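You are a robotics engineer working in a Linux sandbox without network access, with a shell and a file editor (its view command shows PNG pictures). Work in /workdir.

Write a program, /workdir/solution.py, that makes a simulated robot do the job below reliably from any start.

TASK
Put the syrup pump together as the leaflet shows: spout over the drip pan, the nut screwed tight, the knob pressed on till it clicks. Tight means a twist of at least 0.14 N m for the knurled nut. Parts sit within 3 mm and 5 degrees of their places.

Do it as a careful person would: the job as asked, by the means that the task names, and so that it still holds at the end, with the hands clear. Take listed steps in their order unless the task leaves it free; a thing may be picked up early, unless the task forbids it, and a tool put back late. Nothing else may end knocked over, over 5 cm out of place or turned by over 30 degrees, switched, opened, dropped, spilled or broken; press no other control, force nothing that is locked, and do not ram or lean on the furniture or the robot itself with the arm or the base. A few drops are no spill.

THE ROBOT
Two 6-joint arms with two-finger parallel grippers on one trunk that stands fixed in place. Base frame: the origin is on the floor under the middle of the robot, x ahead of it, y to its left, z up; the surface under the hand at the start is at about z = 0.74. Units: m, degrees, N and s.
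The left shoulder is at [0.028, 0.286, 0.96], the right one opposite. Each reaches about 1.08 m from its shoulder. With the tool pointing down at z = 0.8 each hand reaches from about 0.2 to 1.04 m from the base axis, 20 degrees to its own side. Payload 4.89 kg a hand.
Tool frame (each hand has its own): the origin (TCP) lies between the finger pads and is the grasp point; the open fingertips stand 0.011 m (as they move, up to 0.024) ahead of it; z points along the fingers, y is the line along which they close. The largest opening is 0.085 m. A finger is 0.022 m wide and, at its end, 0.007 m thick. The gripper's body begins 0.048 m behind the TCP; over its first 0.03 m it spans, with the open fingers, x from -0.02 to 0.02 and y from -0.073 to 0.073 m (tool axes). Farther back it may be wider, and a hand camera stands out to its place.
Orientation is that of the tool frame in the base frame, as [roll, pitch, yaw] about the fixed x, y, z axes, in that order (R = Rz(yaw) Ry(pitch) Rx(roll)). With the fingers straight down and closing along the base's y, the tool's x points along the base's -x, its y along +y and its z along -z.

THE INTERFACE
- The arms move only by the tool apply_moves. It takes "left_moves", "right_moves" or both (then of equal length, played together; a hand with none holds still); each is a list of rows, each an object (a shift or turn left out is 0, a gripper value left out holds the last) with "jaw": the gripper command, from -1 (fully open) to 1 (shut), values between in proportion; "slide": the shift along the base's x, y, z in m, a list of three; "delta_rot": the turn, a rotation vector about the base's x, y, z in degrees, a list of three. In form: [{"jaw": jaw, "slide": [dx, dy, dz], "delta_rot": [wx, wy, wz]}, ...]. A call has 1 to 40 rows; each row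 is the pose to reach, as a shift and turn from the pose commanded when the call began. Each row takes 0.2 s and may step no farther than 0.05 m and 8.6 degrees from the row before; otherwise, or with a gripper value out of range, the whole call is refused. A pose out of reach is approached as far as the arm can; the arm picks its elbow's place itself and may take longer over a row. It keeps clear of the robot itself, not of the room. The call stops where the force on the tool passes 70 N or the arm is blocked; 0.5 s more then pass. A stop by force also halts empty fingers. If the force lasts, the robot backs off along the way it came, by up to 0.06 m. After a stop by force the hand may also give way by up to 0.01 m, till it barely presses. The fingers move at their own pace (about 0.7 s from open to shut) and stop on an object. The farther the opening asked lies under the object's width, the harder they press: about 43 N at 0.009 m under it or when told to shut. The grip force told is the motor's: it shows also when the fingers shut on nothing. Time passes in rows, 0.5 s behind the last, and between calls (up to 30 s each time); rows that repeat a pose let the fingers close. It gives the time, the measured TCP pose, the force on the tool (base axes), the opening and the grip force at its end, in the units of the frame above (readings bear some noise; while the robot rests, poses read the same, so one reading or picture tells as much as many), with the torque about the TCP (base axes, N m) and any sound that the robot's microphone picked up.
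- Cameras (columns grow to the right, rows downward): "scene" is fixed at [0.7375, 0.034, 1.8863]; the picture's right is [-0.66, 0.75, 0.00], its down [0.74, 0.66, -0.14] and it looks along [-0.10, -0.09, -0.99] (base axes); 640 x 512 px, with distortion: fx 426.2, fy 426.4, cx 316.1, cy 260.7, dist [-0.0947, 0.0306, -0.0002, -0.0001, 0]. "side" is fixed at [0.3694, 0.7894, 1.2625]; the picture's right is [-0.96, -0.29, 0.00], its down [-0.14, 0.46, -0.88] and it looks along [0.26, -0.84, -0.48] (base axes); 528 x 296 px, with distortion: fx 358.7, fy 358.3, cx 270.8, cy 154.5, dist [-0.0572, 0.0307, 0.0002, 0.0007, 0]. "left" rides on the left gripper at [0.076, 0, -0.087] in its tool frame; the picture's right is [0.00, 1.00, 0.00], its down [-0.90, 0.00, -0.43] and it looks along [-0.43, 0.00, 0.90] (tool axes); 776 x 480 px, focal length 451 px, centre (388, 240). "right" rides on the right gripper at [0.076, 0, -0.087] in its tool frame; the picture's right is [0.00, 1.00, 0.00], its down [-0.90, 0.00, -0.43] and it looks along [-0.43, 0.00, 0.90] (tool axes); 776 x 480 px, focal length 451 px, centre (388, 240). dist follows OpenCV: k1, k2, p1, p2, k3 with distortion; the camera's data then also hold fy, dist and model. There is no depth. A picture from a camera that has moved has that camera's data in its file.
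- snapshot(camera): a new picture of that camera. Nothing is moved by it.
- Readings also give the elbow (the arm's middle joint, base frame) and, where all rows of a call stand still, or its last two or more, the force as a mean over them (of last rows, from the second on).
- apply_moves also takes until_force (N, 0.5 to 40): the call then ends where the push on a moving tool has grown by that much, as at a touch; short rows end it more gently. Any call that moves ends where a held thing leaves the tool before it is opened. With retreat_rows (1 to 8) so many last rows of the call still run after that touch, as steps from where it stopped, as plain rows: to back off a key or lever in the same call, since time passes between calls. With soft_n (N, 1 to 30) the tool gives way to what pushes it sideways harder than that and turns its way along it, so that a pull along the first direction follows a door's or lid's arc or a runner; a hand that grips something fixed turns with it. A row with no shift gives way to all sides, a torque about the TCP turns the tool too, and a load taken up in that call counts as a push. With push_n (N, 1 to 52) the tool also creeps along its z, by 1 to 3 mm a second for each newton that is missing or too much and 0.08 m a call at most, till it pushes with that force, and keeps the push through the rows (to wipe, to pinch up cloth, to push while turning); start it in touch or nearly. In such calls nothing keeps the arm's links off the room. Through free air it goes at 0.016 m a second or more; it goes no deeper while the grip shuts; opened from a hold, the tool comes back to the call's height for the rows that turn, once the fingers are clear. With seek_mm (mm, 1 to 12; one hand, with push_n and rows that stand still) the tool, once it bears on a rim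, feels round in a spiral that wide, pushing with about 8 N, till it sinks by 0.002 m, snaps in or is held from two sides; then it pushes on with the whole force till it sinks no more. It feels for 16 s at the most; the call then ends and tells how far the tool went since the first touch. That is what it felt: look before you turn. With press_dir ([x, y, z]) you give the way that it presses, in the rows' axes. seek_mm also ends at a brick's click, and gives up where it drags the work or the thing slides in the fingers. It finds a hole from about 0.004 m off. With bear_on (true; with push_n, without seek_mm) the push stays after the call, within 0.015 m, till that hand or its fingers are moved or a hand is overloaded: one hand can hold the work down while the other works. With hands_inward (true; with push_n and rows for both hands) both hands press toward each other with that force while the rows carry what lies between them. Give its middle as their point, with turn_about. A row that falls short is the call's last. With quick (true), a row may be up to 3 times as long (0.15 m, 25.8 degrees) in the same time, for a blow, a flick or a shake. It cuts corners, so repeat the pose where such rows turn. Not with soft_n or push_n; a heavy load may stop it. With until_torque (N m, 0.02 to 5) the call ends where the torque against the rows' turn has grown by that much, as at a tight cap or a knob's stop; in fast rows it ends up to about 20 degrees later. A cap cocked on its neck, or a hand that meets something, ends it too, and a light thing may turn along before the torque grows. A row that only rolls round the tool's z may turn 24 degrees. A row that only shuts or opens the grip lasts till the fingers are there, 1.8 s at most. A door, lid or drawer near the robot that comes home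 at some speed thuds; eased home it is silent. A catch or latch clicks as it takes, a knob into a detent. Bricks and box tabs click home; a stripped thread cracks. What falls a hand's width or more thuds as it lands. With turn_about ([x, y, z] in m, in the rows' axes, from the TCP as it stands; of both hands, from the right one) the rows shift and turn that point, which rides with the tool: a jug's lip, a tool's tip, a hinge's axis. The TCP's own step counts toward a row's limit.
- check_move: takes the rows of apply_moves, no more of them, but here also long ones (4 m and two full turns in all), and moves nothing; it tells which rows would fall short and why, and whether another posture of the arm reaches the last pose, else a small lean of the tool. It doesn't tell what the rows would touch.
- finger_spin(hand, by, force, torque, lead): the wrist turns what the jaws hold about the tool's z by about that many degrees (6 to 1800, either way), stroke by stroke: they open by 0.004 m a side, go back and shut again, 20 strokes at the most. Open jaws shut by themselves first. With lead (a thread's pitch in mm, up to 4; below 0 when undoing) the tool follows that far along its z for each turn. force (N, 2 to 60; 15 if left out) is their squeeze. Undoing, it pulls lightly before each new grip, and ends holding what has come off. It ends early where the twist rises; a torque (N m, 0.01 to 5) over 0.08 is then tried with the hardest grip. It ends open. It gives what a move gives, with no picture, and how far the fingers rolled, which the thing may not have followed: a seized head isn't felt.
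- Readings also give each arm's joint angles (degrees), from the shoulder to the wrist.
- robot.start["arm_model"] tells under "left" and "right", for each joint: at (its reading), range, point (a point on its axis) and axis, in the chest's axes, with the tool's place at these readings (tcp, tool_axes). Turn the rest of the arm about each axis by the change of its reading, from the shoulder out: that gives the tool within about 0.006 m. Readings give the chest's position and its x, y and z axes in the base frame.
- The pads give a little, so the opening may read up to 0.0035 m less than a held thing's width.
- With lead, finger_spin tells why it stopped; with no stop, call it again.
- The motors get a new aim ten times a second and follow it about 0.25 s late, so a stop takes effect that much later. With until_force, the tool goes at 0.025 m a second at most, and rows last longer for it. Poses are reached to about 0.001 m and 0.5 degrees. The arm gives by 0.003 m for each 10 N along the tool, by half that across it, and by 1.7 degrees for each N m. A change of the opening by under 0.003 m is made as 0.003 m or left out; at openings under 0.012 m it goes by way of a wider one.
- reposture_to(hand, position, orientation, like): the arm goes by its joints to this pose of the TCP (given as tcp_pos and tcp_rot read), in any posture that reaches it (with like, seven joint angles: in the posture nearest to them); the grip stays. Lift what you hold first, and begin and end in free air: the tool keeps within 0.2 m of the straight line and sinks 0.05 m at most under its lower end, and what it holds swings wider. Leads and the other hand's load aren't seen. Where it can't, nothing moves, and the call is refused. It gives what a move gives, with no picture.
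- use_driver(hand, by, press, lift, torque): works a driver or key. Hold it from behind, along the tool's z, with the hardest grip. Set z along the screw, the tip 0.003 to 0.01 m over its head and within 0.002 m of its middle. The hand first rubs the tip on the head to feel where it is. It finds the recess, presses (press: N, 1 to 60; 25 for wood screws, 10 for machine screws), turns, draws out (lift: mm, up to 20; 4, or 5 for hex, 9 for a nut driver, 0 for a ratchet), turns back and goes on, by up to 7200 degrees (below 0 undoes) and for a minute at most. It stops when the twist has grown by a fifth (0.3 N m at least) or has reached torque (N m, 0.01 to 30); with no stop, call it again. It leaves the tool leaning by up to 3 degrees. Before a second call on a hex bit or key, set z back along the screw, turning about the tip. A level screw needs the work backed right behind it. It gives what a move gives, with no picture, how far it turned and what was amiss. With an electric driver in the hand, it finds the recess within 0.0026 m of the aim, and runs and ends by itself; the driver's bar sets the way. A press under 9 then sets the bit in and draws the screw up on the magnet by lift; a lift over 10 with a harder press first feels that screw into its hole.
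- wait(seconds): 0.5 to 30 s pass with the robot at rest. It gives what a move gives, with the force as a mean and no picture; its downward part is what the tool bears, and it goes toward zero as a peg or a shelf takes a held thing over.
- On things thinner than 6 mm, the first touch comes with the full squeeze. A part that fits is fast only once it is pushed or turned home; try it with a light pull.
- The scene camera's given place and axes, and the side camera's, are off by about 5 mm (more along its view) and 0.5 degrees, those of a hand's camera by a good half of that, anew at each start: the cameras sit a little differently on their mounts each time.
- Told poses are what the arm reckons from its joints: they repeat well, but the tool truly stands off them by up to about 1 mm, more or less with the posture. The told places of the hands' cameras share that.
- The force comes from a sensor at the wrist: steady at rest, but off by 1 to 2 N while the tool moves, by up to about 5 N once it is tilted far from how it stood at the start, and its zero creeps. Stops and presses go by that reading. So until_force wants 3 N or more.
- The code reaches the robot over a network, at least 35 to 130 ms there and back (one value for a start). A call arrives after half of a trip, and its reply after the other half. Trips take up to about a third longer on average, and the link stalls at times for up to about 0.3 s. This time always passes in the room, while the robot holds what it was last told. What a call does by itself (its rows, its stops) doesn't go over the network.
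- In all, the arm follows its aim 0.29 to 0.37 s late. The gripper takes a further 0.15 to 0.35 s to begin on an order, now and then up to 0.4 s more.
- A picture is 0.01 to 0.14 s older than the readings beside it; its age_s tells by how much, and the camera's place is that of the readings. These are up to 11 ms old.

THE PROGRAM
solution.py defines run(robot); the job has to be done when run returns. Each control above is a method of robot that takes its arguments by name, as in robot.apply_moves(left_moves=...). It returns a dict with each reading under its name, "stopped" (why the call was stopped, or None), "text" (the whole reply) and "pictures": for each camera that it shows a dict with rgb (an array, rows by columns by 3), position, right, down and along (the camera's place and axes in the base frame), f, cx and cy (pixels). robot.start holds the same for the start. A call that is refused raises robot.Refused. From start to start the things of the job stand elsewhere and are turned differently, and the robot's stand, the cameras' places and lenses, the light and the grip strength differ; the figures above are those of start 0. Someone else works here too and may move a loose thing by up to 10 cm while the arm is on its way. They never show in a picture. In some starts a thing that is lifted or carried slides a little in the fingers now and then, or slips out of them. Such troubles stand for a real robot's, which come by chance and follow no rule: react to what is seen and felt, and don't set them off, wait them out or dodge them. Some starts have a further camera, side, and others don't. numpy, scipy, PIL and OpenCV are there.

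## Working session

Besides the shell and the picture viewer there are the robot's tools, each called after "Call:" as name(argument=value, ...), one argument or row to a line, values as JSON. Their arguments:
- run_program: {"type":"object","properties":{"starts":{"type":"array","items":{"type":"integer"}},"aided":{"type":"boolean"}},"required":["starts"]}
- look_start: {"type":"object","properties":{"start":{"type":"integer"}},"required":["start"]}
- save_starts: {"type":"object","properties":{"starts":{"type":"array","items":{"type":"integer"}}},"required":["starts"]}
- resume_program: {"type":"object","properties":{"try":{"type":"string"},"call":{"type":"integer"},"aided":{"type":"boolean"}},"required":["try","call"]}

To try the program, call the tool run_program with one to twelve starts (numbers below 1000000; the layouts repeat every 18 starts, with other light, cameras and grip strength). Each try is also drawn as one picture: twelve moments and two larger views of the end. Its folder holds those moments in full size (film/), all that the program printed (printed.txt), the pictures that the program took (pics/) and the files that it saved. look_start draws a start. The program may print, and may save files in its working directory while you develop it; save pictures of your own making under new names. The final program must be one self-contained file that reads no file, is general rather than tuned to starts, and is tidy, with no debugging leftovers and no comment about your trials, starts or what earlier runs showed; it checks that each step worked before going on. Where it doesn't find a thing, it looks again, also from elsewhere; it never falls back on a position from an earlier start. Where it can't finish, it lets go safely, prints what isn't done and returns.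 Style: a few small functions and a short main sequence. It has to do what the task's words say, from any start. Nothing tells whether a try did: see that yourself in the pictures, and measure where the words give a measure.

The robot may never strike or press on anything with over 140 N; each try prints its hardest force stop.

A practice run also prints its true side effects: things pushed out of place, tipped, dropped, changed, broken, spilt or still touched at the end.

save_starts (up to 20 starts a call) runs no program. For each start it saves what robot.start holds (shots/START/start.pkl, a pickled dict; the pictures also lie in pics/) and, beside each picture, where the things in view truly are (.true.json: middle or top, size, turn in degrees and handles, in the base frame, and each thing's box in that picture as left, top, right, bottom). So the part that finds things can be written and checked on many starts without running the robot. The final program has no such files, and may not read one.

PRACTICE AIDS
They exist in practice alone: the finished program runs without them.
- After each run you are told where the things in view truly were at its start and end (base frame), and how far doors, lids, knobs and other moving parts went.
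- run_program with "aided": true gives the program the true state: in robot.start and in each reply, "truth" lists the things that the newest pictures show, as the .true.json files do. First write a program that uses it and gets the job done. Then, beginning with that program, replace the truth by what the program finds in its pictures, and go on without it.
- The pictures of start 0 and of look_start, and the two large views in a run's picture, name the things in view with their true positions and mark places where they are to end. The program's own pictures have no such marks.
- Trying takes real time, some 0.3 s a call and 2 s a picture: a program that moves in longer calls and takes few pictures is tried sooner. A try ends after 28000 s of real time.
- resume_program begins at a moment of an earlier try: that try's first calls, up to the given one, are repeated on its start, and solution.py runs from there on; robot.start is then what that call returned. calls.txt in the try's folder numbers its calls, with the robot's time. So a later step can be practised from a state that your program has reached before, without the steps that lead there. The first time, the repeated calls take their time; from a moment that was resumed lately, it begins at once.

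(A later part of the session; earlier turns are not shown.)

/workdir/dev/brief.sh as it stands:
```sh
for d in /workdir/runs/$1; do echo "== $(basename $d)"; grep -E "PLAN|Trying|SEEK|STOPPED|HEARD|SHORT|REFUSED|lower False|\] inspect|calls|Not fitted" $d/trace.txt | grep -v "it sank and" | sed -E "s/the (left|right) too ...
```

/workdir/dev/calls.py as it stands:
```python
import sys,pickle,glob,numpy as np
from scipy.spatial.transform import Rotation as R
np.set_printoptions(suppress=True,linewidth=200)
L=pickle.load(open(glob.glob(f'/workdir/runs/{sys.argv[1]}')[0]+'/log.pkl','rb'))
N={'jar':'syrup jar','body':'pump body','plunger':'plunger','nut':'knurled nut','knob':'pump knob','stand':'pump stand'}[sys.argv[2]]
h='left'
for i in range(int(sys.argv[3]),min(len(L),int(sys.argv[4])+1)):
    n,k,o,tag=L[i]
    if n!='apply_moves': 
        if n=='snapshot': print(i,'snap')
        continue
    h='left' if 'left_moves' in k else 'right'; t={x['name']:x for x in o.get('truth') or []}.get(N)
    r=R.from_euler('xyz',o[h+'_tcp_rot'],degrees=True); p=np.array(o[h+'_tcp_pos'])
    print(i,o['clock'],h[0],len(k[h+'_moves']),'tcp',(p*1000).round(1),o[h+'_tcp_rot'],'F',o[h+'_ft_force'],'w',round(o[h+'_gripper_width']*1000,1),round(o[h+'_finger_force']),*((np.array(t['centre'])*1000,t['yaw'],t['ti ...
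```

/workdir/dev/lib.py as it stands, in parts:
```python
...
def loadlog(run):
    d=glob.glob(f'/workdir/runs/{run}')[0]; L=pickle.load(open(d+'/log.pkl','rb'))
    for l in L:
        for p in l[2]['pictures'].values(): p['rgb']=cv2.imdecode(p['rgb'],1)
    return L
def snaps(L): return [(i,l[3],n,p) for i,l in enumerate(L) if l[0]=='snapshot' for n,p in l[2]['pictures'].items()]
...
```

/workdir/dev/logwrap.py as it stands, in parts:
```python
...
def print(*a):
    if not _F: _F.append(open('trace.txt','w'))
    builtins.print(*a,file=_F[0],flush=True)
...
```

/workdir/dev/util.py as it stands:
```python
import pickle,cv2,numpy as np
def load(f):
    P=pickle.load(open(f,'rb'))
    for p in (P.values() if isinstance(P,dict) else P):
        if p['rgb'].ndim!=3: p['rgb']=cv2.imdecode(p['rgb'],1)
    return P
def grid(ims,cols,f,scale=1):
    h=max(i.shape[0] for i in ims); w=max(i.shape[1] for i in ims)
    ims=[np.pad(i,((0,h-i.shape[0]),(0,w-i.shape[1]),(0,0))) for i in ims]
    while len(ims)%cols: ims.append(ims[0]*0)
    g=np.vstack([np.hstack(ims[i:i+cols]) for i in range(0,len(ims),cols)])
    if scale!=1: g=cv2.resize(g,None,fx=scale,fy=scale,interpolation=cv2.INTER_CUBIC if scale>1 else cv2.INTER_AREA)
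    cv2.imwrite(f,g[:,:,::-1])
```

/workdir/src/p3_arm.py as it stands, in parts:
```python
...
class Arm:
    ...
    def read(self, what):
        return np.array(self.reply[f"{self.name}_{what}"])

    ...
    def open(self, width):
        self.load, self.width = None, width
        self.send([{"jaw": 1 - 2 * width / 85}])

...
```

```bash
cd /workdir && sh dev/brief.sh '024_start51' | cut -c1-220 | head -150; tail -40 runs/024_start51/trace.txt | tr -s ' ' | cut -c1-200
```

```text
== 024_start51
[35 111s] PLAN body ASIDE 1.9 right 27 [  0. -20.  25.] lean 37 49
[60 184s] PLAN jar seat 0.7 left 56 [ 0.  0. 91.] lean 0 0
Trying again: the jar has been moved
[72 213s] PLAN jar seat 0.7 left 56 [ 0.  0. 91.] lean 0 0
[125 298s] inspect ('jar',) -> 1.1
[134 326s] PLAN body seat 2.1 right 27 [  0. -20.  25.] lean 49 30
[188 413s] inspect ('body',) -> 1.8
[196 441s] PLAN plunger seat 0.2 right 12 [ 0.  0. 97.] lean 0 0
[246 lower ] SEEK [': [0.0042, 0.0041, -0.0103]']
[297 578s] inspect ('plunger',) -> 13.0
[328 627s] inspect ('plunger',) -> 13.6
[359 675s] inspect ('plunger',) -> 13.7
[389 724s] inspect ('plunger',) -> 12.7
[429 781s] inspect ('plunger',) -> -0.3
[437 805s] PLAN nut seat 1.1 right 37 [ 0.  0. 14.] lean 0 0
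[490 890s] inspect ('nut',) -> 9.2
[522 995s] inspect ('nut',) -> 0.8
[531 1016s] PLAN knob seat 0.3 right 39 [ 0.  0. 18.] lean 0 0
[543 sight ] STOPPED:  18 (right hand): the held thing left the tool; the commanded pose is now the measured one
[543 sight ] HEARD: thud
[549 1050s] inspect ('knob',) -> inf
Trying again: no hand gets at the knob
Trying again: no hand gets at the knob
Trying again: no hand gets at the knob
Trying again: no hand gets at the knob
Trying again: no hand gets at the knob
Trying again: no hand gets at the knob
Trying again: no hand gets at the knob
Trying again: no hand gets at the knob
Trying again: no hand gets at the knob
Not fitted: knob.
calls 641 pictures 107 clock 1473.2 cpu 702
[549 1050s] inspect -0.9 sh 0.24 moved 1.6mm 0.1d knob [789.4 -68.2 967.8] yaw 89.9 tilt 0.1 ERR [-173.6 119.8 213.8] yaw -27.0 tilt 180
[549 1050s] inspect ('knob',) -> inf
[558 1067s] locate 10.0 sh 0.71 moved 0.9mm 1.4d knob [ 962.8 -186.9 755.1] yaw 180.0 tilt 178.6 ERR [-0.2 1.1 1.1] yaw -27.0 tilt 180
[558 1067s] locate 1.6 sh 0.80 moved 3.3mm 0.1d leaflet [1023.7 75. 873.8] yaw 87.2 tilt 0.2
[558 1067s] locate 7.8 sh 0.64 moved 1.2mm 0.1d stand [ 805.7 -240.8 789. ] yaw -89.7 tilt 0.5 ERR [ 0.7 -0.8 -1. ] yaw -90.0 tilt 0
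Trying again: no hand gets at the knob
[568 1114s] locate 10.3 sh 0.72 moved 0.7mm 1.2d knob [ 962.9 -186.8 754.9] yaw 180.0 tilt 178.8 ERR [-0.1 1.2 0.9] yaw -27.0 tilt 180
[568 1114s] locate 1.8 sh 0.83 moved 0.5mm 0.1d leaflet [1023.3 75. 874.1] yaw 87.2 tilt 0.1
[568 1114s] locate 7.9 sh 0.64 moved 0.2mm 0.1d stand [ 805.8 -240.6 788.9] yaw -89.7 tilt 0.5 ERR [ 0.8 -0.6 -1.1] yaw -90.0 tilt 0
Trying again: no hand gets at the knob
[578 1160s] locate 10.1 sh 0.71 moved 0.6mm 0.8d knob [ 963.1 -186.7 754.8] yaw 180.0 tilt 179.2 ERR [0.1 1.3 0.8] yaw -27.0 tilt 180
[578 1160s] locate 1.9 sh 0.84 moved 0.5mm 0.2d leaflet [1023.4 75.2 874.6] yaw 87.4 tilt 0.1
[578 1160s] locate 8.2 sh 0.66 moved 0.3mm 0.1d stand [ 805.9 -240.5 788.9] yaw -89.6 tilt 0.6 ERR [ 0.9 -0.5 -1.1] yaw -90.0 tilt 0
Trying again: no hand gets at the knob
[588 1206s] locate 10.4 sh 0.73 moved 1.1mm 1.3d knob [ 962.3 -187.1 755.6] yaw 180.0 tilt 178.7 ERR [-0.7 0.9 1.6] yaw -27.0 tilt 180
[588 1206s] locate 1.9 sh 0.85 moved 0.6mm 0.2d leaflet [1023. 74.6 874.6] yaw 87.2 tilt 0.1
[588 1206s] locate 8.1 sh 0.66 moved 0.7mm 0.1d stand [ 805.5 -240.9 789.3] yaw -89.6 tilt 0.6 ERR [ 0.5 -0.9 -0.7] yaw -90.0 tilt 0
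Trying again: no hand gets at the knob
[598 1252s] locate 9.6 sh 0.69 moved 1.1mm 1.2d knob [ 962.6 -186.9 755.5] yaw 180.0 tilt 178.7 ERR [-0.4 1.1 1.5] yaw -27.0 tilt 180
[598 1252s] locate 1.7 sh 0.82 moved 0.5mm 0.1d leaflet [1022.9 74.5 875.1] yaw 87.1 tilt 0.1
[598 1252s] locate 7.9 sh 0.64 moved 0.3mm 0.1d stand [ 805.6 -240.7 789.2] yaw -89.7 tilt 0.6 ERR [ 0.6 -0.7 -0.8] yaw -90.0 tilt 0
Trying again: no hand gets at the knob
[608 1298s] locate 10.4 sh 0.72 moved 0.6mm 0.0d knob [ 962.5 -187. 755.1] yaw -180.0 tilt 180.0 ERR [-0.5 1. 1.1] yaw -27.0 tilt 180
[608 1298s] locate 1.9 sh 0.86 moved 0.3mm 0.2d leaflet [1022.6 74.6 875.2] yaw 87.3 tilt 0.1
[608 1298s] locate 8.1 sh 0.65 moved 0.2mm 0.1d stand [ 805.5 -240.9 789.3] yaw -89.5 tilt 0.6 ERR [ 0.5 -0.9 -0.7] yaw -90.0 tilt 0
Trying again: no hand gets at the knob
[618 1345s] locate 10.1 sh 0.71 moved 0.4mm 0.0d knob [ 962.8 -186.5 754.7] yaw 180.0 tilt 180.0 ERR [-0.2 1.5 0.7] yaw -27.0 tilt 180
[618 1345s] locate 1.7 sh 0.85 moved 0.2mm 0.0d leaflet [1022.6 74.9 875.2] yaw 87.4 tilt 0.1
[618 1345s] locate 8.3 sh 0.66 moved 0.5mm 0.1d stand [ 805.7 -240.5 789. ] yaw -89.6 tilt 0.6 ERR [ 0.7 -0.5 -1. ] yaw -90.0 tilt 0
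Trying again: no hand gets at the knob
[628 1391s] locate 9.9 sh 0.71 moved 1.0mm 1.0d knob [ 962.2 -187.1 755.5] yaw 180.0 tilt 178.9 ERR [-0.8 0.9 1.5] yaw -27.0 tilt 180
[628 1391s] locate 1.7 sh 0.84 moved 0.6mm 0.0d leaflet [1022.5 74.6 875.5] yaw 87.4 tilt 0.1
[628 1391s] locate 7.8 sh 0.63 moved 0.4mm 0.0d stand [ 805.4 -240.8 789.2] yaw -89.6 tilt 0.7 ERR [ 0.4 -0.8 -0.8] yaw -90.0 tilt 0
Trying again: no hand gets at the knob
[638 1437s] locate 10.1 sh 0.71 moved 1.0mm 1.5d knob [ 962.7 -186.9 755.2] yaw 180.0 tilt 178.5 ERR [-0.3 1.1 1.2] yaw -27.0 tilt 180
[638 1437s] locate 2.0 sh 0.86 moved 0.1mm 0.1d leaflet [1022.4 74.5 875.5] yaw 87.3 tilt 0.1
[638 1437s] locate 8.0 sh 0.64 moved 0.2mm 0.0d stand [ 805.4 -240.6 789. ] yaw -89.6 tilt 0.7 ERR [ 0.4 -0.6 -1. ] yaw -90.0 tilt 0
Trying again: no hand gets at the knob
Not fitted: knob.
calls 641 pictures 107 clock 1473.2 cpu 702
```

```bash
cd /workdir && ls runs/024_start51 runs/024_start51/film | head -50; python3 - <<'E'
exec(open('/workdir/dev/lib.py').read())
L=loadlog('024_start51'); S=[s for s in snaps(L) if 545<s[0]<560]
print([(s[0],s[1],s[2]) for s in S])
grid([cv2.resize(s[3]['rgb'],(776,480)) if s[2]!='scene' else s[3]['rgb'] for s in S[-3:]],2,'/workdir/pics/a.png')
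E
python3 dev/calls.py 024_start51 knob 531 546
```

```text
runs/024_start51:
calls.txt
film
film.png
fits.pkl
log.pkl
pics
printed.txt
solution.py
trace.txt

runs/024_start51/film:
00_0s.png
01_66s.png
02_135s.png
03_213s.png
04_298s.png
05_433s.png
06_596s.png
07_844s.png
08_992s.png
09_1150s.png
10_1288s.png
11_1473s.png
[(546, 'inspect knob', 'right'), (549, 'inspect knob', 'right'), (551, '', 'scene'), (555, 'locate knob', 'right'), (558, 'locate knob', 'right')]
531 snap
532 1023.7 r 1 tcp [ 761.7 -354.9  965.1] [-179.9, -0.2, 180.0] F [-0.3, 0.1, 0.2] w 52.1 0 [ 838. -434.  754.] 113.0 0 in [-77. -79. 211.]  
533 1025.7 r 6 tcp [ 838.6 -433.1  829.3] [-180.0, -0.2, 180.0] F [-0.2, 0.5, 0.5] w 52.1 0 [ 838. -434.  754.] 113.0 0 in [ 0. -1. 75.]  
535 snap
536 1028.2 r 1 tcp [ 837.4 -433.4  819.9] [179.9, 0.3, 180.0] F [-0.4, 0.3, 0.4] w 52.1 0 [ 838. -434.  754.] 113.0 0 in [-0. -1. 66.]  
537 1031.5 r 13 tcp [ 838.7 -433.6  769.8] [-179.9, -0.2, 180.0] F [0.0, 0.9, 0.1] w 52.1 0 [ 838. -434.  754.] 113.0 0 in [ 1. -0. 16.]  
538 1033.7 r 1 tcp [ 838.6 -433.6  770. ] [-179.9, -0.2, -179.9] F [-0.2, 0.7, 0.3] w 39.7 38 [ 838. -434.  754.] 113.0 0 in [ 1. -0. 16.]  
539 1035.5 r 5 tcp [ 837.8 -433.9  794. ] [-179.9, -0.2, -179.9] F [-0.2, 0.6, -0.2] w 39.7 38 [ 837. -434.  778.] 113.0 0 in [ 1. -0. 16.]  
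540 1036.8 r 3 tcp [ 837.8 -434.2  819.1] [179.9, 0.2, -180.0] F [-0.4, 0.4, -0.1] w 39.7 38 [ 837. -434.  803.] 113.0 1 in [ 1.  0. 16.]  
542 snap
543 1043.2 r 20 tcp [ 865.6 -166.2  999.7] [-179.7, -0.4, -85.8] F [-0.1, 0.4, 0.4] w 0.0 29 [ 963. -188.  754.] -27.0 180 in [ 27. -94. 246.] STOP thud
544 1045.6 r 7 tcp [ 787.8 -234.1 1138.6] [-180.0, 20.0, -119.9] F [0.3, 0.2, 0.4] w 0.0 29 [ 963. -188.  754.] -27.0 180 in [  12. -129.  405.]  
546 snap
```

View /workdir/pics/a.png

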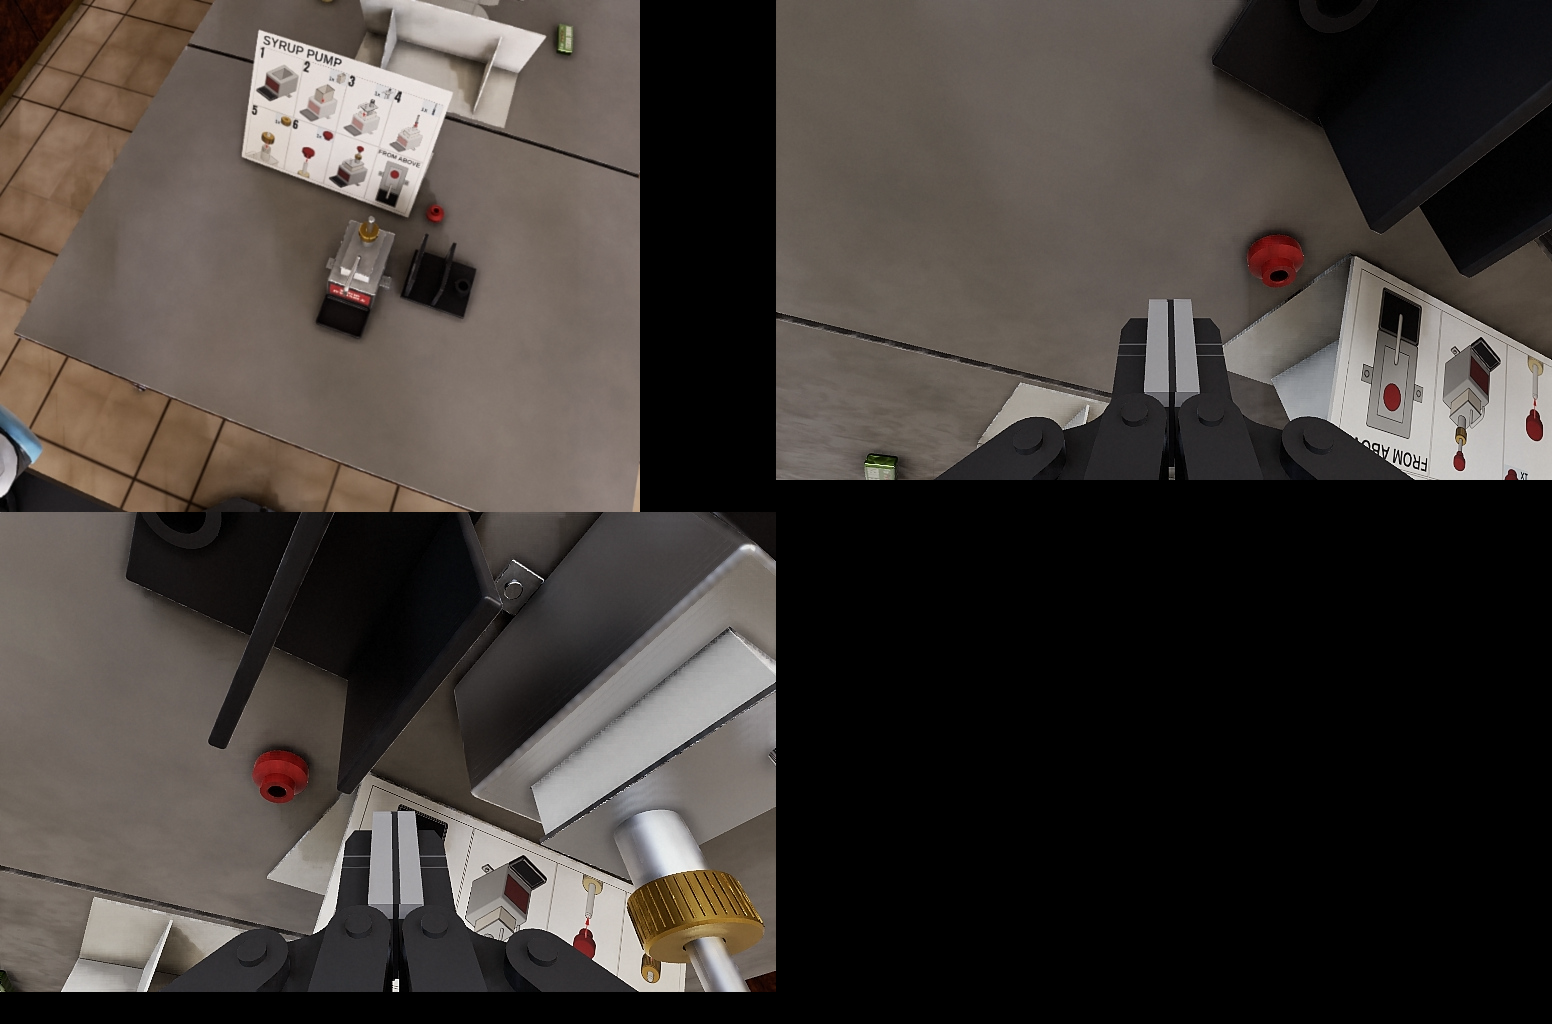

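```bash
cd /workdir && for r in 37 43 47 48 51; do echo == $r; grep -E "press|SEEK|lower|inspect|HEARD|STOPPED" runs/024_start$r/trace.txt | tr -s ' ' | cut -c1-175 | head -48; done; cat /tmp/t_vision.txt
```

```text
== 37
[61 161s] press 6N steps 7 over floor 10.5 -> -1.3 side [ 0.5 -0.1] peak [0.0, 0.0, 0.0] end [-0.1 -0.1 0.2 0.03 0. 0.01]
[63 169s] lower True [0.2 0.4 2.7]
[71 177s] press 8N steps 8 over floor 5.7 -> 3.8 side [-0.5 1.2] peak [-0.8, 0.4, 9.0] end [ 4.5 -0.3 0.8 -0.19 -0.1 0.19]
[79 188s] inspect 9.6 sh 0.68 moved 1.3mm 0.4d jar [718.4 80. 810.1] yaw 89.8 tilt 0.3 ERR [-0.6 -1. 0.1] yaw 90.0 tilt 0
[79 188s] inspect 12.2 sh 0.70 moved 0.9mm 0.2d housing [684.2 80. 782.8] yaw 89.3 tilt 0.0
[79 188s] inspect ('jar',) -> 2.1
[125 297s] press 6N steps 9 over floor 10.7 -> 8.2 side [ 0.1 -0.5] peak [-0.5, -0.5, 5.7] end [-0.2 0. 2.6 0.07 -0.02 0.04]
[126 lower ] STOPPED: stopped in row 2 (right hand): it sank and bears again, or is held from two sides; the commanded pose is now t
[126 lower ] SEEK ['the right tool went since the first touch: [0.001, 0.0012, -0.0055]']
[127 303s] lower True [ 0.8 -1.4 1.8]
[135 311s] press 6N steps 8 over floor 4.6 -> 3.2 side [-0.8 -1. ] peak [-1.6, -0.7, 6.3] end [-0.6 0.9 3.7 0.23 -0.25 0.18]
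[143 322s] inspect 9.6 sh 0.68 moved 1.5mm 0.5d body [690.5 82.2 842.4] yaw 88.9 tilt 0.3 ERR [1.5 1.2 1.4] yaw -92.0 tilt 0
[143 322s] inspect 5.0 sh 0.64 moved 1.0mm 0.4d jar [720. 81. 809.8] yaw 90.1 tilt 0.3 ERR [ 0. 1. -0.2] yaw 89.0 tilt 0
[143 322s] inspect ('body',) -> 1.7
[163 sight ] STOPPED: stopped in row 4 (right hand): the held thing left the tool; the commanded pose is now the measured one
[169 387s] inspect -0.3 sh 0.28 moved 1.8mm 0.1d plunger [740.9 79.7 907.7] yaw 89.3 tilt 0.1 ERR [-47.1 291.7 101.7] yaw -124.0 tilt 11
[169 387s] inspect ('plunger',) -> inf
[218 480s] press 17N steps 7 over floor 11.0 -> -0.7 side [1.1 1. ] peak [0.2, 1.4, 3.6] end [ 0.1 1.4 1.4 -0.01 -0.09 -0.02]
[220 487s] lower True [ 1.1 2.5 11.4]
[228 495s] press 25N steps 8 over floor 14.4 -> -2.1 side [-1.9 -2.1] peak [-2.1, -1.5, 24.7] end [ 1.4 1.7 3.5 0.08 -0.26 0. ]
[236 506s] inspect 5.1 sh 0.66 moved 1.2mm 0.4d plunger [741.6 80.9 899.2] yaw 89.3 tilt 0.4 ERR [1.6 0.9 1.2] yaw 47.0 tilt 1
[236 506s] inspect 9.2 sh 0.67 moved 0.5mm 0.1d body [691.1 81.5 842.4] yaw 88.4 tilt 0.3 ERR [2.1 0.5 1.4] yaw -92.0 tilt 0
[236 506s] inspect ('plunger',) -> 0.2
[280 598s] press 5N steps 7 over floor 11.3 -> -1.2 side [0.9 0.4] peak [0.1, 0.6, 0.1] end [ 0.5 0.8 0.7 -0.11 0.05 0.01]
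[281 602s] lower True [ 0.1 0. 11.3]
[288 609s] press 3N steps 7 over floor 14.3 -> 14.2 side [0.3 0.1] peak [-1.4, -1.2, 2.8] end [-1. -0.9 3.2 -0.06 0.14 -0.01]
[296 619s] inspect 7.8 sh 0.75 moved 3.0mm 0.2d nut [738.9 80.7 909.8] yaw 89.3 tilt 0.2 ERR [-1.1 0.7 -1.2] yaw -44.0 tilt 0
[296 619s] inspect 4.3 sh 0.71 moved 1.3mm 0.0d plunger [738.8 81.4 897.2] yaw 89.3 tilt 0.4 ERR [-1.2 1.4 -0.8] yaw 47.0 tilt 1
[296 619s] inspect ('nut',) -> 8.1
[332 739s] inspect 7.9 sh 0.76 moved 2.9mm 0.1d nut [739.9 79.4 903.2] yaw 89.3 tilt 0.1 ERR [ 0.9 -0.6 1.2] yaw -44.0 tilt 0
[332 739s] inspect 4.7 sh 0.72 moved 2.1mm 0.0d plunger [739.9 79.8 897.9] yaw 89.3 tilt 0.4 ERR [ 0.9 -0.2 -0.1] yaw 47.0 tilt 1
[332 739s] inspect ('nut',) -> 0.9
[375 816s] press 6N steps 7 over floor 10.8 -> 8.9 side [-0.8 0.3] peak [0.0, -0.3, 7.4] end [ 0.4 0.5 3.7 -0.09 0.03 0. ]
[376 lower ] STOPPED: stopped in row 2 (right hand): it sank and bears again, or is held from two sides; the commanded pose is now t
[376 lower ] SEEK ['the right tool went since the first touch: [-0.0021, -0.0019, -0.0112]']
[377 823s] lower True [-2.4 -1.1 2.7]
[384 press ] HEARD: snap
[385 831s] press 40N steps 8 over floor 5.7 -> 4.1 side [-0.8 -0.5] peak [-0.8, -1.2, 23.2] end [ 1. 0.6 6.2 0.02 -0.22 0. ]
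[393 841s] inspect 7.8 sh 0.69 moved 0.8mm 0.4d knob [740. 80.1 956.4] yaw 89.3 tilt 0.4 ERR [ 1. 1.1 -0.6] yaw 46.0 tilt 0
[393 841s] inspect 2.0 sh 0.58 moved 0.4mm 0.0d plunger [740. 79.7 898.1] yaw 89.3 tilt 0.4 ERR [1. 0.7 1.1] yaw 47.0 tilt 0
[393 841s] inspect ('knob',) -> -0.7
== 43
[61 156s] press 6N steps 7 over floor 11.2 -> -1.3 side [-0.1 0.5] peak [0.7, 1.0, 0.8] end [0. 0.3 0.7 0. 0.03 0.01]
[63 164s] lower True [-0. -0.4 3.7]
[72 172s] press 8N steps 9 over floor 6.7 -> 3.3 side [-1.2 -0.7] peak [-4.2, -1.3, 9.1] end [ 4.2 -0.4 2. 0.05 0.01 -0.06]
[80 183s] inspect 9.3 sh 0.65 moved 2.7mm 0.2d jar [720.6 -71. 812.1] yaw 90.3 tilt 0.2 ERR [ 1.6 -0. 2.1] yaw -90.0 tilt 0
[80 183s] inspect 12.2 sh 0.70 moved 0.8mm 0.4d housing [686.6 -70.3 784.2] yaw 89.9 tilt 0.0
[80 183s] inspect ('jar',) -> 2.6
[174 538s] press 6N steps 7 over floor 11.1 -> -0.7 side [ 0.2 -0.2] peak [-0.2, 0.2, -0.6] end [ 0. 0.4 0.1 -0.07 0. -0.02]
[176 545s] lower True [ 0.2 0. 13.3]
[183 552s] press 8N steps 7 over floor 16.3 -> 16.3 side [0.8 0.3] peak [-1.3, 1.3, 8.5] end [-0.6 0.1 3.5 -0.17 -0.11 -0.05]
[191 562s] inspect 10.7 sh 0.70 moved 1.1mm 0.7d jar [719. -69. 809.7] yaw 89.7 tilt 0.4 ERR [-1. -0. -0.3] yaw -90.0 tilt 0
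[191 562s] inspect 11.8 sh 0.73 moved 0.8mm 0.5d housing [684.2 -69.7 783.8] yaw 90.8 tilt 0.0
[191 562s] inspect ('jar',) -> 0.6
[242 673s] press 6N steps 12 over floor 10.7 -> 1.9 side [-0.8 -0.1] peak [-0.6, -0.8, 5.0] end [-0.5 0.7 2.7 -0.24 -0.13 0.01]
[243 674s] lower True [-0.9 0.2 0.9]
[249 680s] press 6N steps 6 over floor 4.0 -> 4.0 side [0.1 0. ] peak [-0.3, -1.2, 5.3] end [-0.5 0.3 0.5 -0.15 -0.09 0.04]
[259 699s] inspect 8.4 sh 0.64 moved 2.5mm 0.3d body [690.5 -69.5 842.9] yaw 90.6 tilt 0.2 ERR [ 2.5 -0.5 1.9] yaw -90.0 tilt 0
[259 699s] inspect 6.2 sh 0.74 moved 0.4mm 0.6d jar [719.1 -70. 809.9] yaw 90.5 tilt 0.4 ERR [ 0.1 -1. -0.1] yaw -90.0 tilt 0
[259 699s] inspect ('body',) -> 2.3
[301 784s] press 17N steps 7 over floor 10.9 -> -0.2 side [ 0.3 -0.2] peak [0.7, -1.3, 3.7] end [ 0.5 -1.1 3. -0.1 -0.18 0. ]
[303 792s] lower True [-0.8 0.6 3.7]
[308 796s] press 25N steps 5 over floor 6.7 -> -1.4 side [-0.5 -0.3] peak [-0.2, -0.2, 13.3] end [ 0.7 1.4 4.5 -0.01 -0.15 0.01]
[316 807s] inspect 5.6 sh 0.70 moved 1.2mm 0.4d plunger [740. -69.3 900.8] yaw 90.8 tilt 0.4 ERR [ 1. -0.3 2.8] yaw -41.0 tilt 1
[316 807s] inspect 7.1 sh 0.60 moved 0.5mm 0.1d body [689.7 -69.2 843.1] yaw 90.3 tilt 0.2 ERR [ 1.7 -0.2 2.1] yaw -90.0 tilt 0
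[316 807s] inspect ('plunger',) -> 0.8
[360 886s] press 5N steps 7 over floor 10.9 -> -0.5 side [ 0.4 -0.1] peak [-1.0, 0.4, 0.1] end [ 0.2 0.7 -0.4 -0.09 0.01 0.01]
[361 890s] lower True [ 0.9 -0.1 9.9]
[367 896s] press 3N steps 6 over floor 12.9 -> 13.0 side [-0.1 -0.1] peak [-1.9, 0.3, 3.2] end [ 0.6 -0.6 1.3 0.09 0.08 -0.01]
[375 906s] inspect 8.3 sh 0.77 moved 5.8mm 0.2d nut [739.5 -69.4 909.4] yaw 90.8 tilt 0.2 ERR [ 0.5 -0.4 -1.6] yaw 16.0 tilt 0
[375 906s] inspect 4.6 sh 0.71 moved 0.7mm 0.0d plunger [739.2 -68.3 898.7] yaw 90.8 tilt 0.4 ERR [0.2 0.7 0.7] yaw -40.0 tilt 1
[375 906s] inspect ('nut',) -> 6.2
[409 1017s] inspect 8.1 sh 0.77 moved 1.6mm 0.2d nut [739. -69.9 902.3] yaw 90.8 tilt 0.2 ERR [-1. 1.1 0.3] yaw 14.0 tilt 0
[409 1017s] inspect 5.1 sh 0.74 moved 1.4mm 0.0d plunger [739.2 -69.7 898.7] yaw 90.8 tilt 0.4 ERR [-0.8 1.3 0.7] yaw -42.0 tilt 1
[409 1017s] inspect ('nut',) -> -0.8
[432 sight ] STOPPED: stopped in row 14 (right hand): the held thing left the tool; the commanded pose is now the measured one
[432 sight ] HEARD: thud
[438 1075s] inspect -1.6 sh 0.20 moved 6.3mm 0.1d knob [735.9 -70.1 952.3] yaw 90.8 tilt 0.1 ERR [-91.1 334.9 195.3] yaw -18.0 tilt 57
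[438 1075s] inspect ('knob',) -> inf
[481 1146s] press 6N steps 7 over floor 11.5 -> -0.7 side [-0.1 0.6] peak [-0.3, 0.0, 2.5] end [ 0.1 -0.2 0.6 0.11 0. 0.02]
[482 1147s] lower True [-0.2 -0.3 3.2]
[489 press ] HEARD: snap
[490 1154s] press 40N steps 8 over floor 6.2 -> 3.9 side [-0.9 0.3] peak [-1.0, 0.1, 23.5] end [0.6 1.1 6.3 0.14 0.2 0.03]
[498 1166s] inspect 8.1 sh 0.71 moved 1.6mm 0.2d knob [739.9 -71.2 956.1] yaw 90.8 tilt 0.2 ERR [-0.1 -1.2 -0.9] yaw -103.0 tilt 0
[498 1166s] inspect 2.5 sh 0.65 moved 0.9mm 0.0d plunger [740. -70.7 898.5] yaw 90.8 tilt 0.4 ERR [-0. -0.7 1.5] yaw -42.0 tilt 0
[498 1166s] inspect ('knob',) -> -1.4
== 47
[60 140s] press 6N steps 7 over floor 11.3 -> -1.4 side [0.3 0.2] peak [0.5, 0.0, -0.3] end [ 0. 0.5 0. -0.03 0.03 -0.02]
[62 148s] lower True [ 0.7 -0.2 3.7]
[70 155s] press 8N steps 8 over floor 6.7 -> 3.8 side [1.2 0.3] peak [0.3, 0.2, 7.5] end [-0.6 -0.7 4.5 0.11 0.18 -0.03]
[78 166s] inspect 10.2 sh 0.68 moved 0.7mm 0.7d jar [ 668.7 -120.7 810.9] yaw 89.5 tilt 0.5 ERR [-1.3 -0.7 0.9] yaw 90.0 tilt 0
[78 166s] inspect 10.7 sh 0.68 moved 1.0mm 0.1d housing [ 633.4 -120. 785. ] yaw 90.2 tilt 0.0
[78 166s] inspect ('jar',) -> 0.7
[126 266s] press 6N steps 11 over floor 11.1 -> 1.7 side [-0.6 -0.9] peak [-2.2, -1.1, 8.0] end [-0.3 -0.5 2.7 0.12 0.1 -0.07]
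[127 266s] lower True [ 0.3 -0.9 0.7]
[137 275s] press 6N steps 10 over floor 3.7 -> 3.3 side [ 0.2 -0.5] peak [-0.9, -1.9, 7.5] end [ 0.5 0.6 2.2 0.11 0.2 -0.13]
[145 287s] inspect 8.3 sh 0.65 moved 0.9mm 0.3d body [ 637.7 -120.9 841.6] yaw 90.0 tilt 0.2 ERR [-0.3 0.1 0.6] yaw -90.0 tilt 0
[145 287s] inspect 4.9 sh 0.70 moved 1.7mm 0.1d jar [ 666.1 -120. 811.3] yaw 89.9 tilt 0.5 ERR [-2.9 1. 1.3] yaw 90.0 tilt 0
[145 287s] inspect ('body',) -> -0.4
[191 375s] press 17N steps 10 over floor 11.1 -> 7.9 side [0.2 0. ] peak [-0.1, 0.9, 16.6] end [ 0.8 -0.4 3.5 0.08 -0.01 0. ]
[192 lower ] STOPPED: stopped in row 2 (right hand): it sank and bears again, or is held from two sides; the commanded pose is now t
[192 lower ] SEEK ['the right tool went since the first touch: [-0.0008, 0.0027, -0.0446]']
[193 388s] lower True [ 1.2 2. 14.2]
[210 403s] press 25N steps 17 over floor 17.2 -> 3.5 side [-0.6 -0.8] peak [-0.3, 0.3, 23.8] end [ 2.2 0.9 3.9 0.06 -0.11 -0.02]
[218 416s] inspect 6.0 sh 0.69 moved 2.0mm 0.2d plunger [ 686.4 -120.5 898. ] yaw 90.2 tilt 0.2 ERR [-1.6 0.5 -0. ] yaw 48.0 tilt 1
[218 416s] inspect 7.8 sh 0.63 moved 1.5mm 0.1d body [ 637.1 -120.5 842.7] yaw 90.2 tilt 0.2 ERR [0.1 0.5 1.7] yaw -90.0 tilt 0
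[218 416s] inspect ('plunger',) -> -1.4
[261 494s] press 5N steps 7 over floor 11.7 -> -0.2 side [0.3 0.2] peak [1.2, 0.8, 1.8] end [-0.7 -0.1 -0.3 0.01 -0.13 -0.02]
[262 498s] lower True [ 0.8 0.3 14.2]
[272 507s] press 3N steps 10 over floor 17.2 -> 14.5 side [ 0. -0.3] peak [-0.4, 0.0, 4.7] end [-0.5 0.3 2.8 -0.08 -0.11 -0.01]
[280 517s] inspect 7.7 sh 0.76 moved 1.9mm 0.1d nut [ 688.4 -120.8 912.6] yaw 90.2 tilt 0.1 ERR [-1.6 0.2 1.6] yaw -4.0 tilt 0
[280 517s] inspect 4.4 sh 0.71 moved 1.5mm 0.0d plunger [ 688.1 -120.4 898.5] yaw 90.2 tilt 0.2 ERR [-1.9 0.6 0.5] yaw 48.0 tilt 1
[280 517s] inspect ('nut',) -> 9.6
[315 624s] inspect 7.4 sh 0.72 moved 0.4mm 0.2d nut [ 688.1 -120.2 903.4] yaw 90.2 tilt 0.2 ERR [-0.9 0.8 1.4] yaw -6.0 tilt 0
[315 624s] inspect 4.4 sh 0.69 moved 0.5mm 0.0d plunger [ 688.2 -120. 898.6] yaw 90.2 tilt 0.2 ERR [-0.8 1. 0.6] yaw 46.0 tilt 0
[315 624s] inspect ('nut',) -> 0.2
[359 697s] press 6N steps 7 over floor 11.2 -> -1.0 side [-0.1 -0.2] peak [0.4, -0.4, 0.8] end [ 0.3 0.2 0.4 -0.05 0.01 -0.01]
[360 698s] lower True [-0.3 0.1 3.1]
[368 press ] HEARD: snap
[369 705s] press 40N steps 9 over floor 6.1 -> 3.7 side [ 0.5 -0.5] peak [0.8, 0.0, 26.5] end [ 1.7 -0.1 5.3 -0.07 -0.16 0. ]
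[377 716s] inspect 7.3 sh 0.69 moved 1.7mm 0.1d knob [ 687.7 -120.3 955.5] yaw 90.2 tilt 0.1 ERR [-1.3 -0.3 -1.5] yaw -60.0 tilt 0
[377 716s] inspect 0.5 sh 0.42 moved 0.5mm 0.0d plunger [ 688.4 -121. 897.9] yaw 90.2 tilt 0.2 ERR [-0.6 0. 0.9] yaw 46.0 tilt 0
[377 716s] inspect ('knob',) -> -1.3
== 48
[60 153s] press 6N steps 7 over floor 11.4 -> -0.3 side [ 0.4 -0.1] peak [0.6, -0.3, -0.1] end [-0.5 -0.1 -0.5 0.03 -0.06 0.01]
[62 161s] lower True [-0.1 0.8 2.6]
[70 168s] press 8N steps 8 over floor 5.6 -> 3.7 side [1.3 0.1] peak [0.3, -0.9, 8.9] end [ 0.2 0.8 3.7 -0.18 0.17 0. ]
[78 180s] inspect 9.7 sh 0.68 moved 1.5mm 0.5d jar [818.7 -21.2 809.4] yaw 89.7 tilt 0.5 ERR [-1.3 -1.2 -0.6] yaw 90.0 tilt 0
[78 180s] inspect 10.4 sh 0.67 moved 0.4mm 0.1d housing [783.6 -21.2 782.9] yaw 89.8 tilt 0.0
[78 180s] inspect ('jar',) -> 1.2
[153 365s] press 6N steps 11 over floor 10.9 -> 1.6 side [-1.4 0.3] peak [0.7, -0.8, 5.8] end [-1.3 0.1 3.8 -0.07 -0.07 0.02]
[154 366s] lower True [-1. -0.6 0.6]
[161 372s] press 6N steps 7 over floor 3.6 -> 3.5 side [-0.4 -0.4] peak [1.0, -1.8, 6.9] end [ 0.1 -0.5 2.2 -0.13 -0.2 0.06]
[171 393s] inspect 9.0 sh 0.67 moved 2.9mm 0.3d body [788.9 -21.2 838.3] yaw 90.0 tilt 0.2 ERR [ 0.9 -1.2 -2.7] yaw -89.0 tilt 0
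[171 393s] inspect 5.5 sh 0.73 moved 3.9mm 0.1d jar [817. -22.4 809. ] yaw 89.8 tilt 0.4 ERR [-3. -2.4 -1. ] yaw 90.0 tilt 0
[171 393s] inspect ('body',) -> -1.5
[215 482s] press 17N steps 8 over floor 11.3 -> -1.6 side [0.3 1.9] peak [0.8, 0.4, 4.6] end [ 0.6 1.1 3.3 0.03 -0.19 -0.01]
[217 489s] lower True [ 1.9 1.3 11.6]
[222 494s] press 25N steps 5 over floor 14.6 -> -0.7 side [-0.1 -0.2] peak [-1.0, -1.0, 9.1] end [-1.2 0. 3.7 0.06 -0.29 -0.01]
[230 505s] inspect 5.0 sh 0.64 moved 0.4mm 0.6d plunger [838.7 -19.6 895.6] yaw 89.8 tilt 0.6 ERR [-0.3 -0.6 -2.4] yaw 11.0 tilt 1
[230 505s] inspect 9.8 sh 0.69 moved 0.8mm 0.1d body [788.3 -20.7 838.6] yaw 90.3 tilt 0.3 ERR [ 0.3 -0.7 -2.4] yaw -89.0 tilt 0
[230 505s] inspect ('plunger',) -> 0.1
[273 586s] press 5N steps 7 over floor 10.8 -> -0.4 side [-0.4 -1. ] peak [0.4, -0.1, 1.1] end [ 0.3 -0.1 -0.1 -0.01 0.05 -0.01]
[274 590s] lower True [-1.1 -0.5 11.7]
[280 596s] press 3N steps 6 over floor 14.8 -> 14.8 side [-0.1 0. ] peak [0.1, -0.3, 3.7] end [-0.3 -0.7 1.1 0.09 -0.04 -0. ]
[288 607s] inspect 7.1 sh 0.70 moved 1.6mm 0.1d nut [839.2 -20.6 909.7] yaw 89.8 tilt 0.1 ERR [ 0.2 -1.6 -1.3] yaw -56.0 tilt 0
[288 607s] inspect 3.0 sh 0.58 moved 0.8mm 0.0d plunger [838.1 -20.4 895.9] yaw 89.8 tilt 0.6 ERR [-0.9 -1.4 -2.1] yaw 10.0 tilt 1
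[288 607s] inspect ('nut',) -> 9.3
[323 724s] inspect 8.3 sh 0.79 moved 1.7mm 0.2d nut [838.8 -21.6 899.9] yaw 89.8 tilt 0.2 ERR [-0.2 -0.6 -2.1] yaw -58.0 tilt 0
[323 724s] inspect 4.2 sh 0.67 moved 1.0mm 0.0d plunger [838. -21.3 895.6] yaw 89.8 tilt 0.6 ERR [-1. -0.3 -2.4] yaw 8.0 tilt 1
[323 724s] inspect ('nut',) -> -0.2
[366 799s] press 6N steps 7 over floor 10.7 -> -1.6 side [-0.1 -0.2] peak [-0.8, -0.5, 0.6] end [-0.2 -0.1 -0.5 -0.03 -0.02 0.01]
[367 800s] lower True [-1.1 0. 3.4]
[375 press ] HEARD: snap
[376 808s] press 40N steps 9 over floor 6.4 -> 4.8 side [-0.7 -1.5] peak [-1.7, -1.6, 22.1] end [ 0.2 -1.1 8.8 0.06 0.01 0.03]
[384 819s] inspect 8.7 sh 0.74 moved 1.4mm 0.2d knob [838.3 -22. 954.3] yaw 89.8 tilt 0.2 ERR [-0.7 -1. -2.7] yaw 116.0 tilt 0
[384 819s] inspect 1.8 sh 0.54 moved 0.8mm 0.0d plunger [838.8 -21.9 895.8] yaw 89.8 tilt 0.6 ERR [-0.2 -0.9 -1.2] yaw 8.0 tilt 0
[384 819s] inspect ('knob',) -> -0.5
== 51
[106 271s] press 6N steps 7 over floor 11.0 -> -0.5 side [-0.5 -0.8] peak [-0.4, 0.3, -0.7] end [ 0.2 -0.5 0.2 0.1 0.04 -0.01]
[108 278s] lower True [0.8 0. 3.9]
[117 286s] press 8N steps 9 over floor 6.9 -> 3.1 side [-1. 0.7] peak [-1.8, 1.9, 8.7] end [ 0.8 -1.4 3.3 0.06 -0.15 -0.02]
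[125 298s] inspect 10.6 sh 0.73 moved 1.4mm 0.7d jar [770.1 -70.7 809.7] yaw 89.7 tilt 0.3 ERR [ 1.1 -0.7 -0.3] yaw -90.0 tilt 0
[125 298s] inspect 12.4 sh 0.75 moved 0.2mm 0.4d housing [735.3 -70.3 783.3] yaw 89.9 tilt 0.0
[125 298s] inspect ('jar',) -> 1.1
[173 396s] press 6N steps 11 over floor 10.9 -> 1.7 side [ 0.6 -0.2] peak [-1.6, -0.9, 5.5] end [ 0.9 0.1 3.2 -0.04 0.17 0.08]
[174 397s] lower True [ 1.1 -0.2 0.6]
[180 402s] press 6N steps 6 over floor 3.7 -> 3.8 side [0.3 0.1] peak [-0.1, -0.4, 4.6] end [0.8 0.4 1.1 0. 0. 0.02]
[188 413s] inspect 9.3 sh 0.68 moved 1.9mm 0.6d body [740.4 -69.1 842.3] yaw 90.5 tilt 0.2 ERR [1.4 0.9 1.3] yaw -89.0 tilt 0
[188 413s] inspect 5.5 sh 0.71 moved 0.8mm 0.7d jar [769.1 -70. 809.9] yaw 90.6 tilt 0.3 ERR [-0.9 -0. -0.1] yaw -90.0 tilt 0
[188 413s] inspect ('body',) -> 1.8
[245 512s] press 17N steps 12 over floor 11.3 -> 4.7 side [ 0.7 -0.1] peak [0.6, 1.2, 17.4] end [ 0.2 0.3 4.6 0.05 0.04 -0.01]
[246 lower ] STOPPED: stopped in row 2 (right hand): it sank and bears again, or is held from two sides; the commanded pose is now t
[246 lower ] SEEK ['the right tool went since the first touch: [0.0042, 0.0041, -0.0103]']
[247 528s] lower True [ 4.7 2.9 51.8]
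[289 567s] press 25N steps 42 over floor 54.7 -> 17.7 side [-3.2 -1.2] peak [-1.3, 1.2, 25.9] end [ 1.8 0.6 6. 0.04 -0.17 0.02]
[297 578s] inspect 6.4 sh 0.61 moved 5.6mm 0.3d plunger [793.3 -64.7 911.9] yaw 89.9 tilt 0.3 ERR [ 0.3 1.3 -3.1] yaw 16.0 tilt 6
[297 578s] inspect 8.9 sh 0.71 moved 1.0mm 0.4d body [740.4 -68.7 842. ] yaw 91.3 tilt 0.3 ERR [1.4 1.3 1. ] yaw -89.0 tilt 0
[297 578s] inspect ('plunger',) -> 13.0
[320 616s] press 52N steps 18 over floor 22.3 -> 19.3 side [-2.5 -0.6] peak [-0.4, 1.5, 53.3] end [ 0.4 0.2 13.9 0.07 -0.06 -0.07]
[328 627s] inspect 7.5 sh 0.67 moved 4.3mm 1.4d plunger [793. -65.7 912.4] yaw 89.9 tilt 1.4 ERR [ 0. 0.3 -2.6] yaw 16.0 tilt 4
[328 627s] inspect 10.2 sh 0.75 moved 1.5mm 0.1d body [740.4 -70.2 841.9] yaw 91.2 tilt 0.3 ERR [ 1.4 -0.2 0.9] yaw -89.0 tilt 0
[328 627s] inspect ('plunger',) -> 13.6
[351 664s] press 52N steps 18 over floor 22.2 -> 19.5 side [-1.4 -0.2] peak [0.1, -1.0, 51.5] end [ 1.3 0.5 14.1 0.04 -0.04 -0.03]
[359 675s] inspect 7.9 sh 0.70 moved 4.6mm 1.4d plunger [791.9 -66.1 912.3] yaw 89.9 tilt 1.4 ERR [-0.1 -0.1 -2.7] yaw 16.0 tilt 3
[359 675s] inspect 10.0 sh 0.75 moved 0.1mm 0.0d body [740.4 -70.2 841.8] yaw 91.2 tilt 0.4 ERR [ 1.4 -0.2 0.8] yaw -89.0 tilt 0
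[359 675s] inspect ('plunger',) -> 13.7
[381 713s] press 52N steps 17 over floor 22.8 -> 19.2 side [-1.6 -1. ] peak [0.9, -0.1, 49.6] end [-1.1 -1.1 12.5 0.06 0. 0. ]
[389 724s] inspect 8.5 sh 0.72 moved 3.8mm 0.8d plunger [791. -66.4 911.4] yaw 89.9 tilt 0.8 ERR [-0. 0.6 -2.6] yaw 16.0 tilt 3
[389 724s] inspect 10.2 sh 0.74 moved 0.1mm 0.0d body [740.3 -70.1 841.8] yaw 91.2 tilt 0.4 ERR [ 1.3 -0.1 0.8] yaw -89.0 tilt 0
[389 724s] inspect ('plunger',) -> 12.7
[421 770s] press 52N steps 27 over floor 21.2 -> 2.1 side [-3. -5.] peak [-1.6, -1.0, 53.3] end [ 3.7 1.8 12.8 0. -0.17 0. ]
[429 781s] inspect 4.5 sh 0.67 moved 0.4mm 0.2d plunger [789.9 -69. 898.6] yaw 89.9 tilt 0.2 ERR [-0.1 0. 0.6] yaw 16.0 tilt 0
[429 781s] inspect 10.5 sh 0.75 moved 0.3mm 0.1d body [740.3 -69.9 842. ] yaw 91.2 tilt 0.4 ERR [1.3 0.1 1. ] yaw -89.0 tilt 0
[429 781s] inspect ('plunger',) -> -0.3
[473 868s] press 5N steps 7 over floor 10.8 -> -1.0 side [-0.2 1. ] peak [0.1, 0.3, 0.5] end [ 0. 0.3 0.2 -0.04 0.01 -0.02]
[474 872s] lower True [0.5 0.4 8.6]
[482 879s] press 3N steps 8 over floor 11.6 -> 11.4 side [-0.1 -0.3] peak [-0.8, -0.2, 4.9] end [ 0.1 -0.2 3.6 0.08 0.03 0.01]
[490 890s] inspect 9.0 sh 0.82 moved 0.8mm 0.1d nut [789.7 -68.3 911.7] yaw 89.9 tilt 0.1 ERR [-0.3 1.7 0.7] yaw 154.0 tilt 0
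[490 890s] inspect 5.4 sh 0.80 moved 0.3mm 0.0d plunger [789.7 -68.5 898. ] yaw 89.9 tilt 0.2 ERR [-0.3 1.5 0. ] yaw 17.0 tilt 0
[490 890s] inspect ('nut',) -> 9.2
[522 995s] inspect 8.3 sh 0.80 moved 1.6mm 0.0d nut [790.5 -69.4 903.4] yaw 89.9 tilt 0.0 ERR [0.5 1.6 1.4] yaw 152.0 tilt 0
[522 995s] inspect 5.4 sh 0.80 moved 1.3mm 0.0d plunger [790.4 -69.6 898.1] yaw 89.9 tilt 0.2 ERR [0.4 1.4 0.1] yaw 14.0 tilt 0
[522 995s] inspect ('nut',) -> 0.8
[543 sight ] STOPPED: stopped in row 18 (right hand): the held thing left the tool; the commanded pose is now the measured one
[543 sight ] HEARD: thud
[549 1050s] inspect -0.9 sh 0.24 moved 1.6mm 0.1d knob [789.4 -68.2 967.8] yaw 89.9 tilt 0.1 ERR [-173.6 119.8 213.8] yaw -27.0 tilt 180
```

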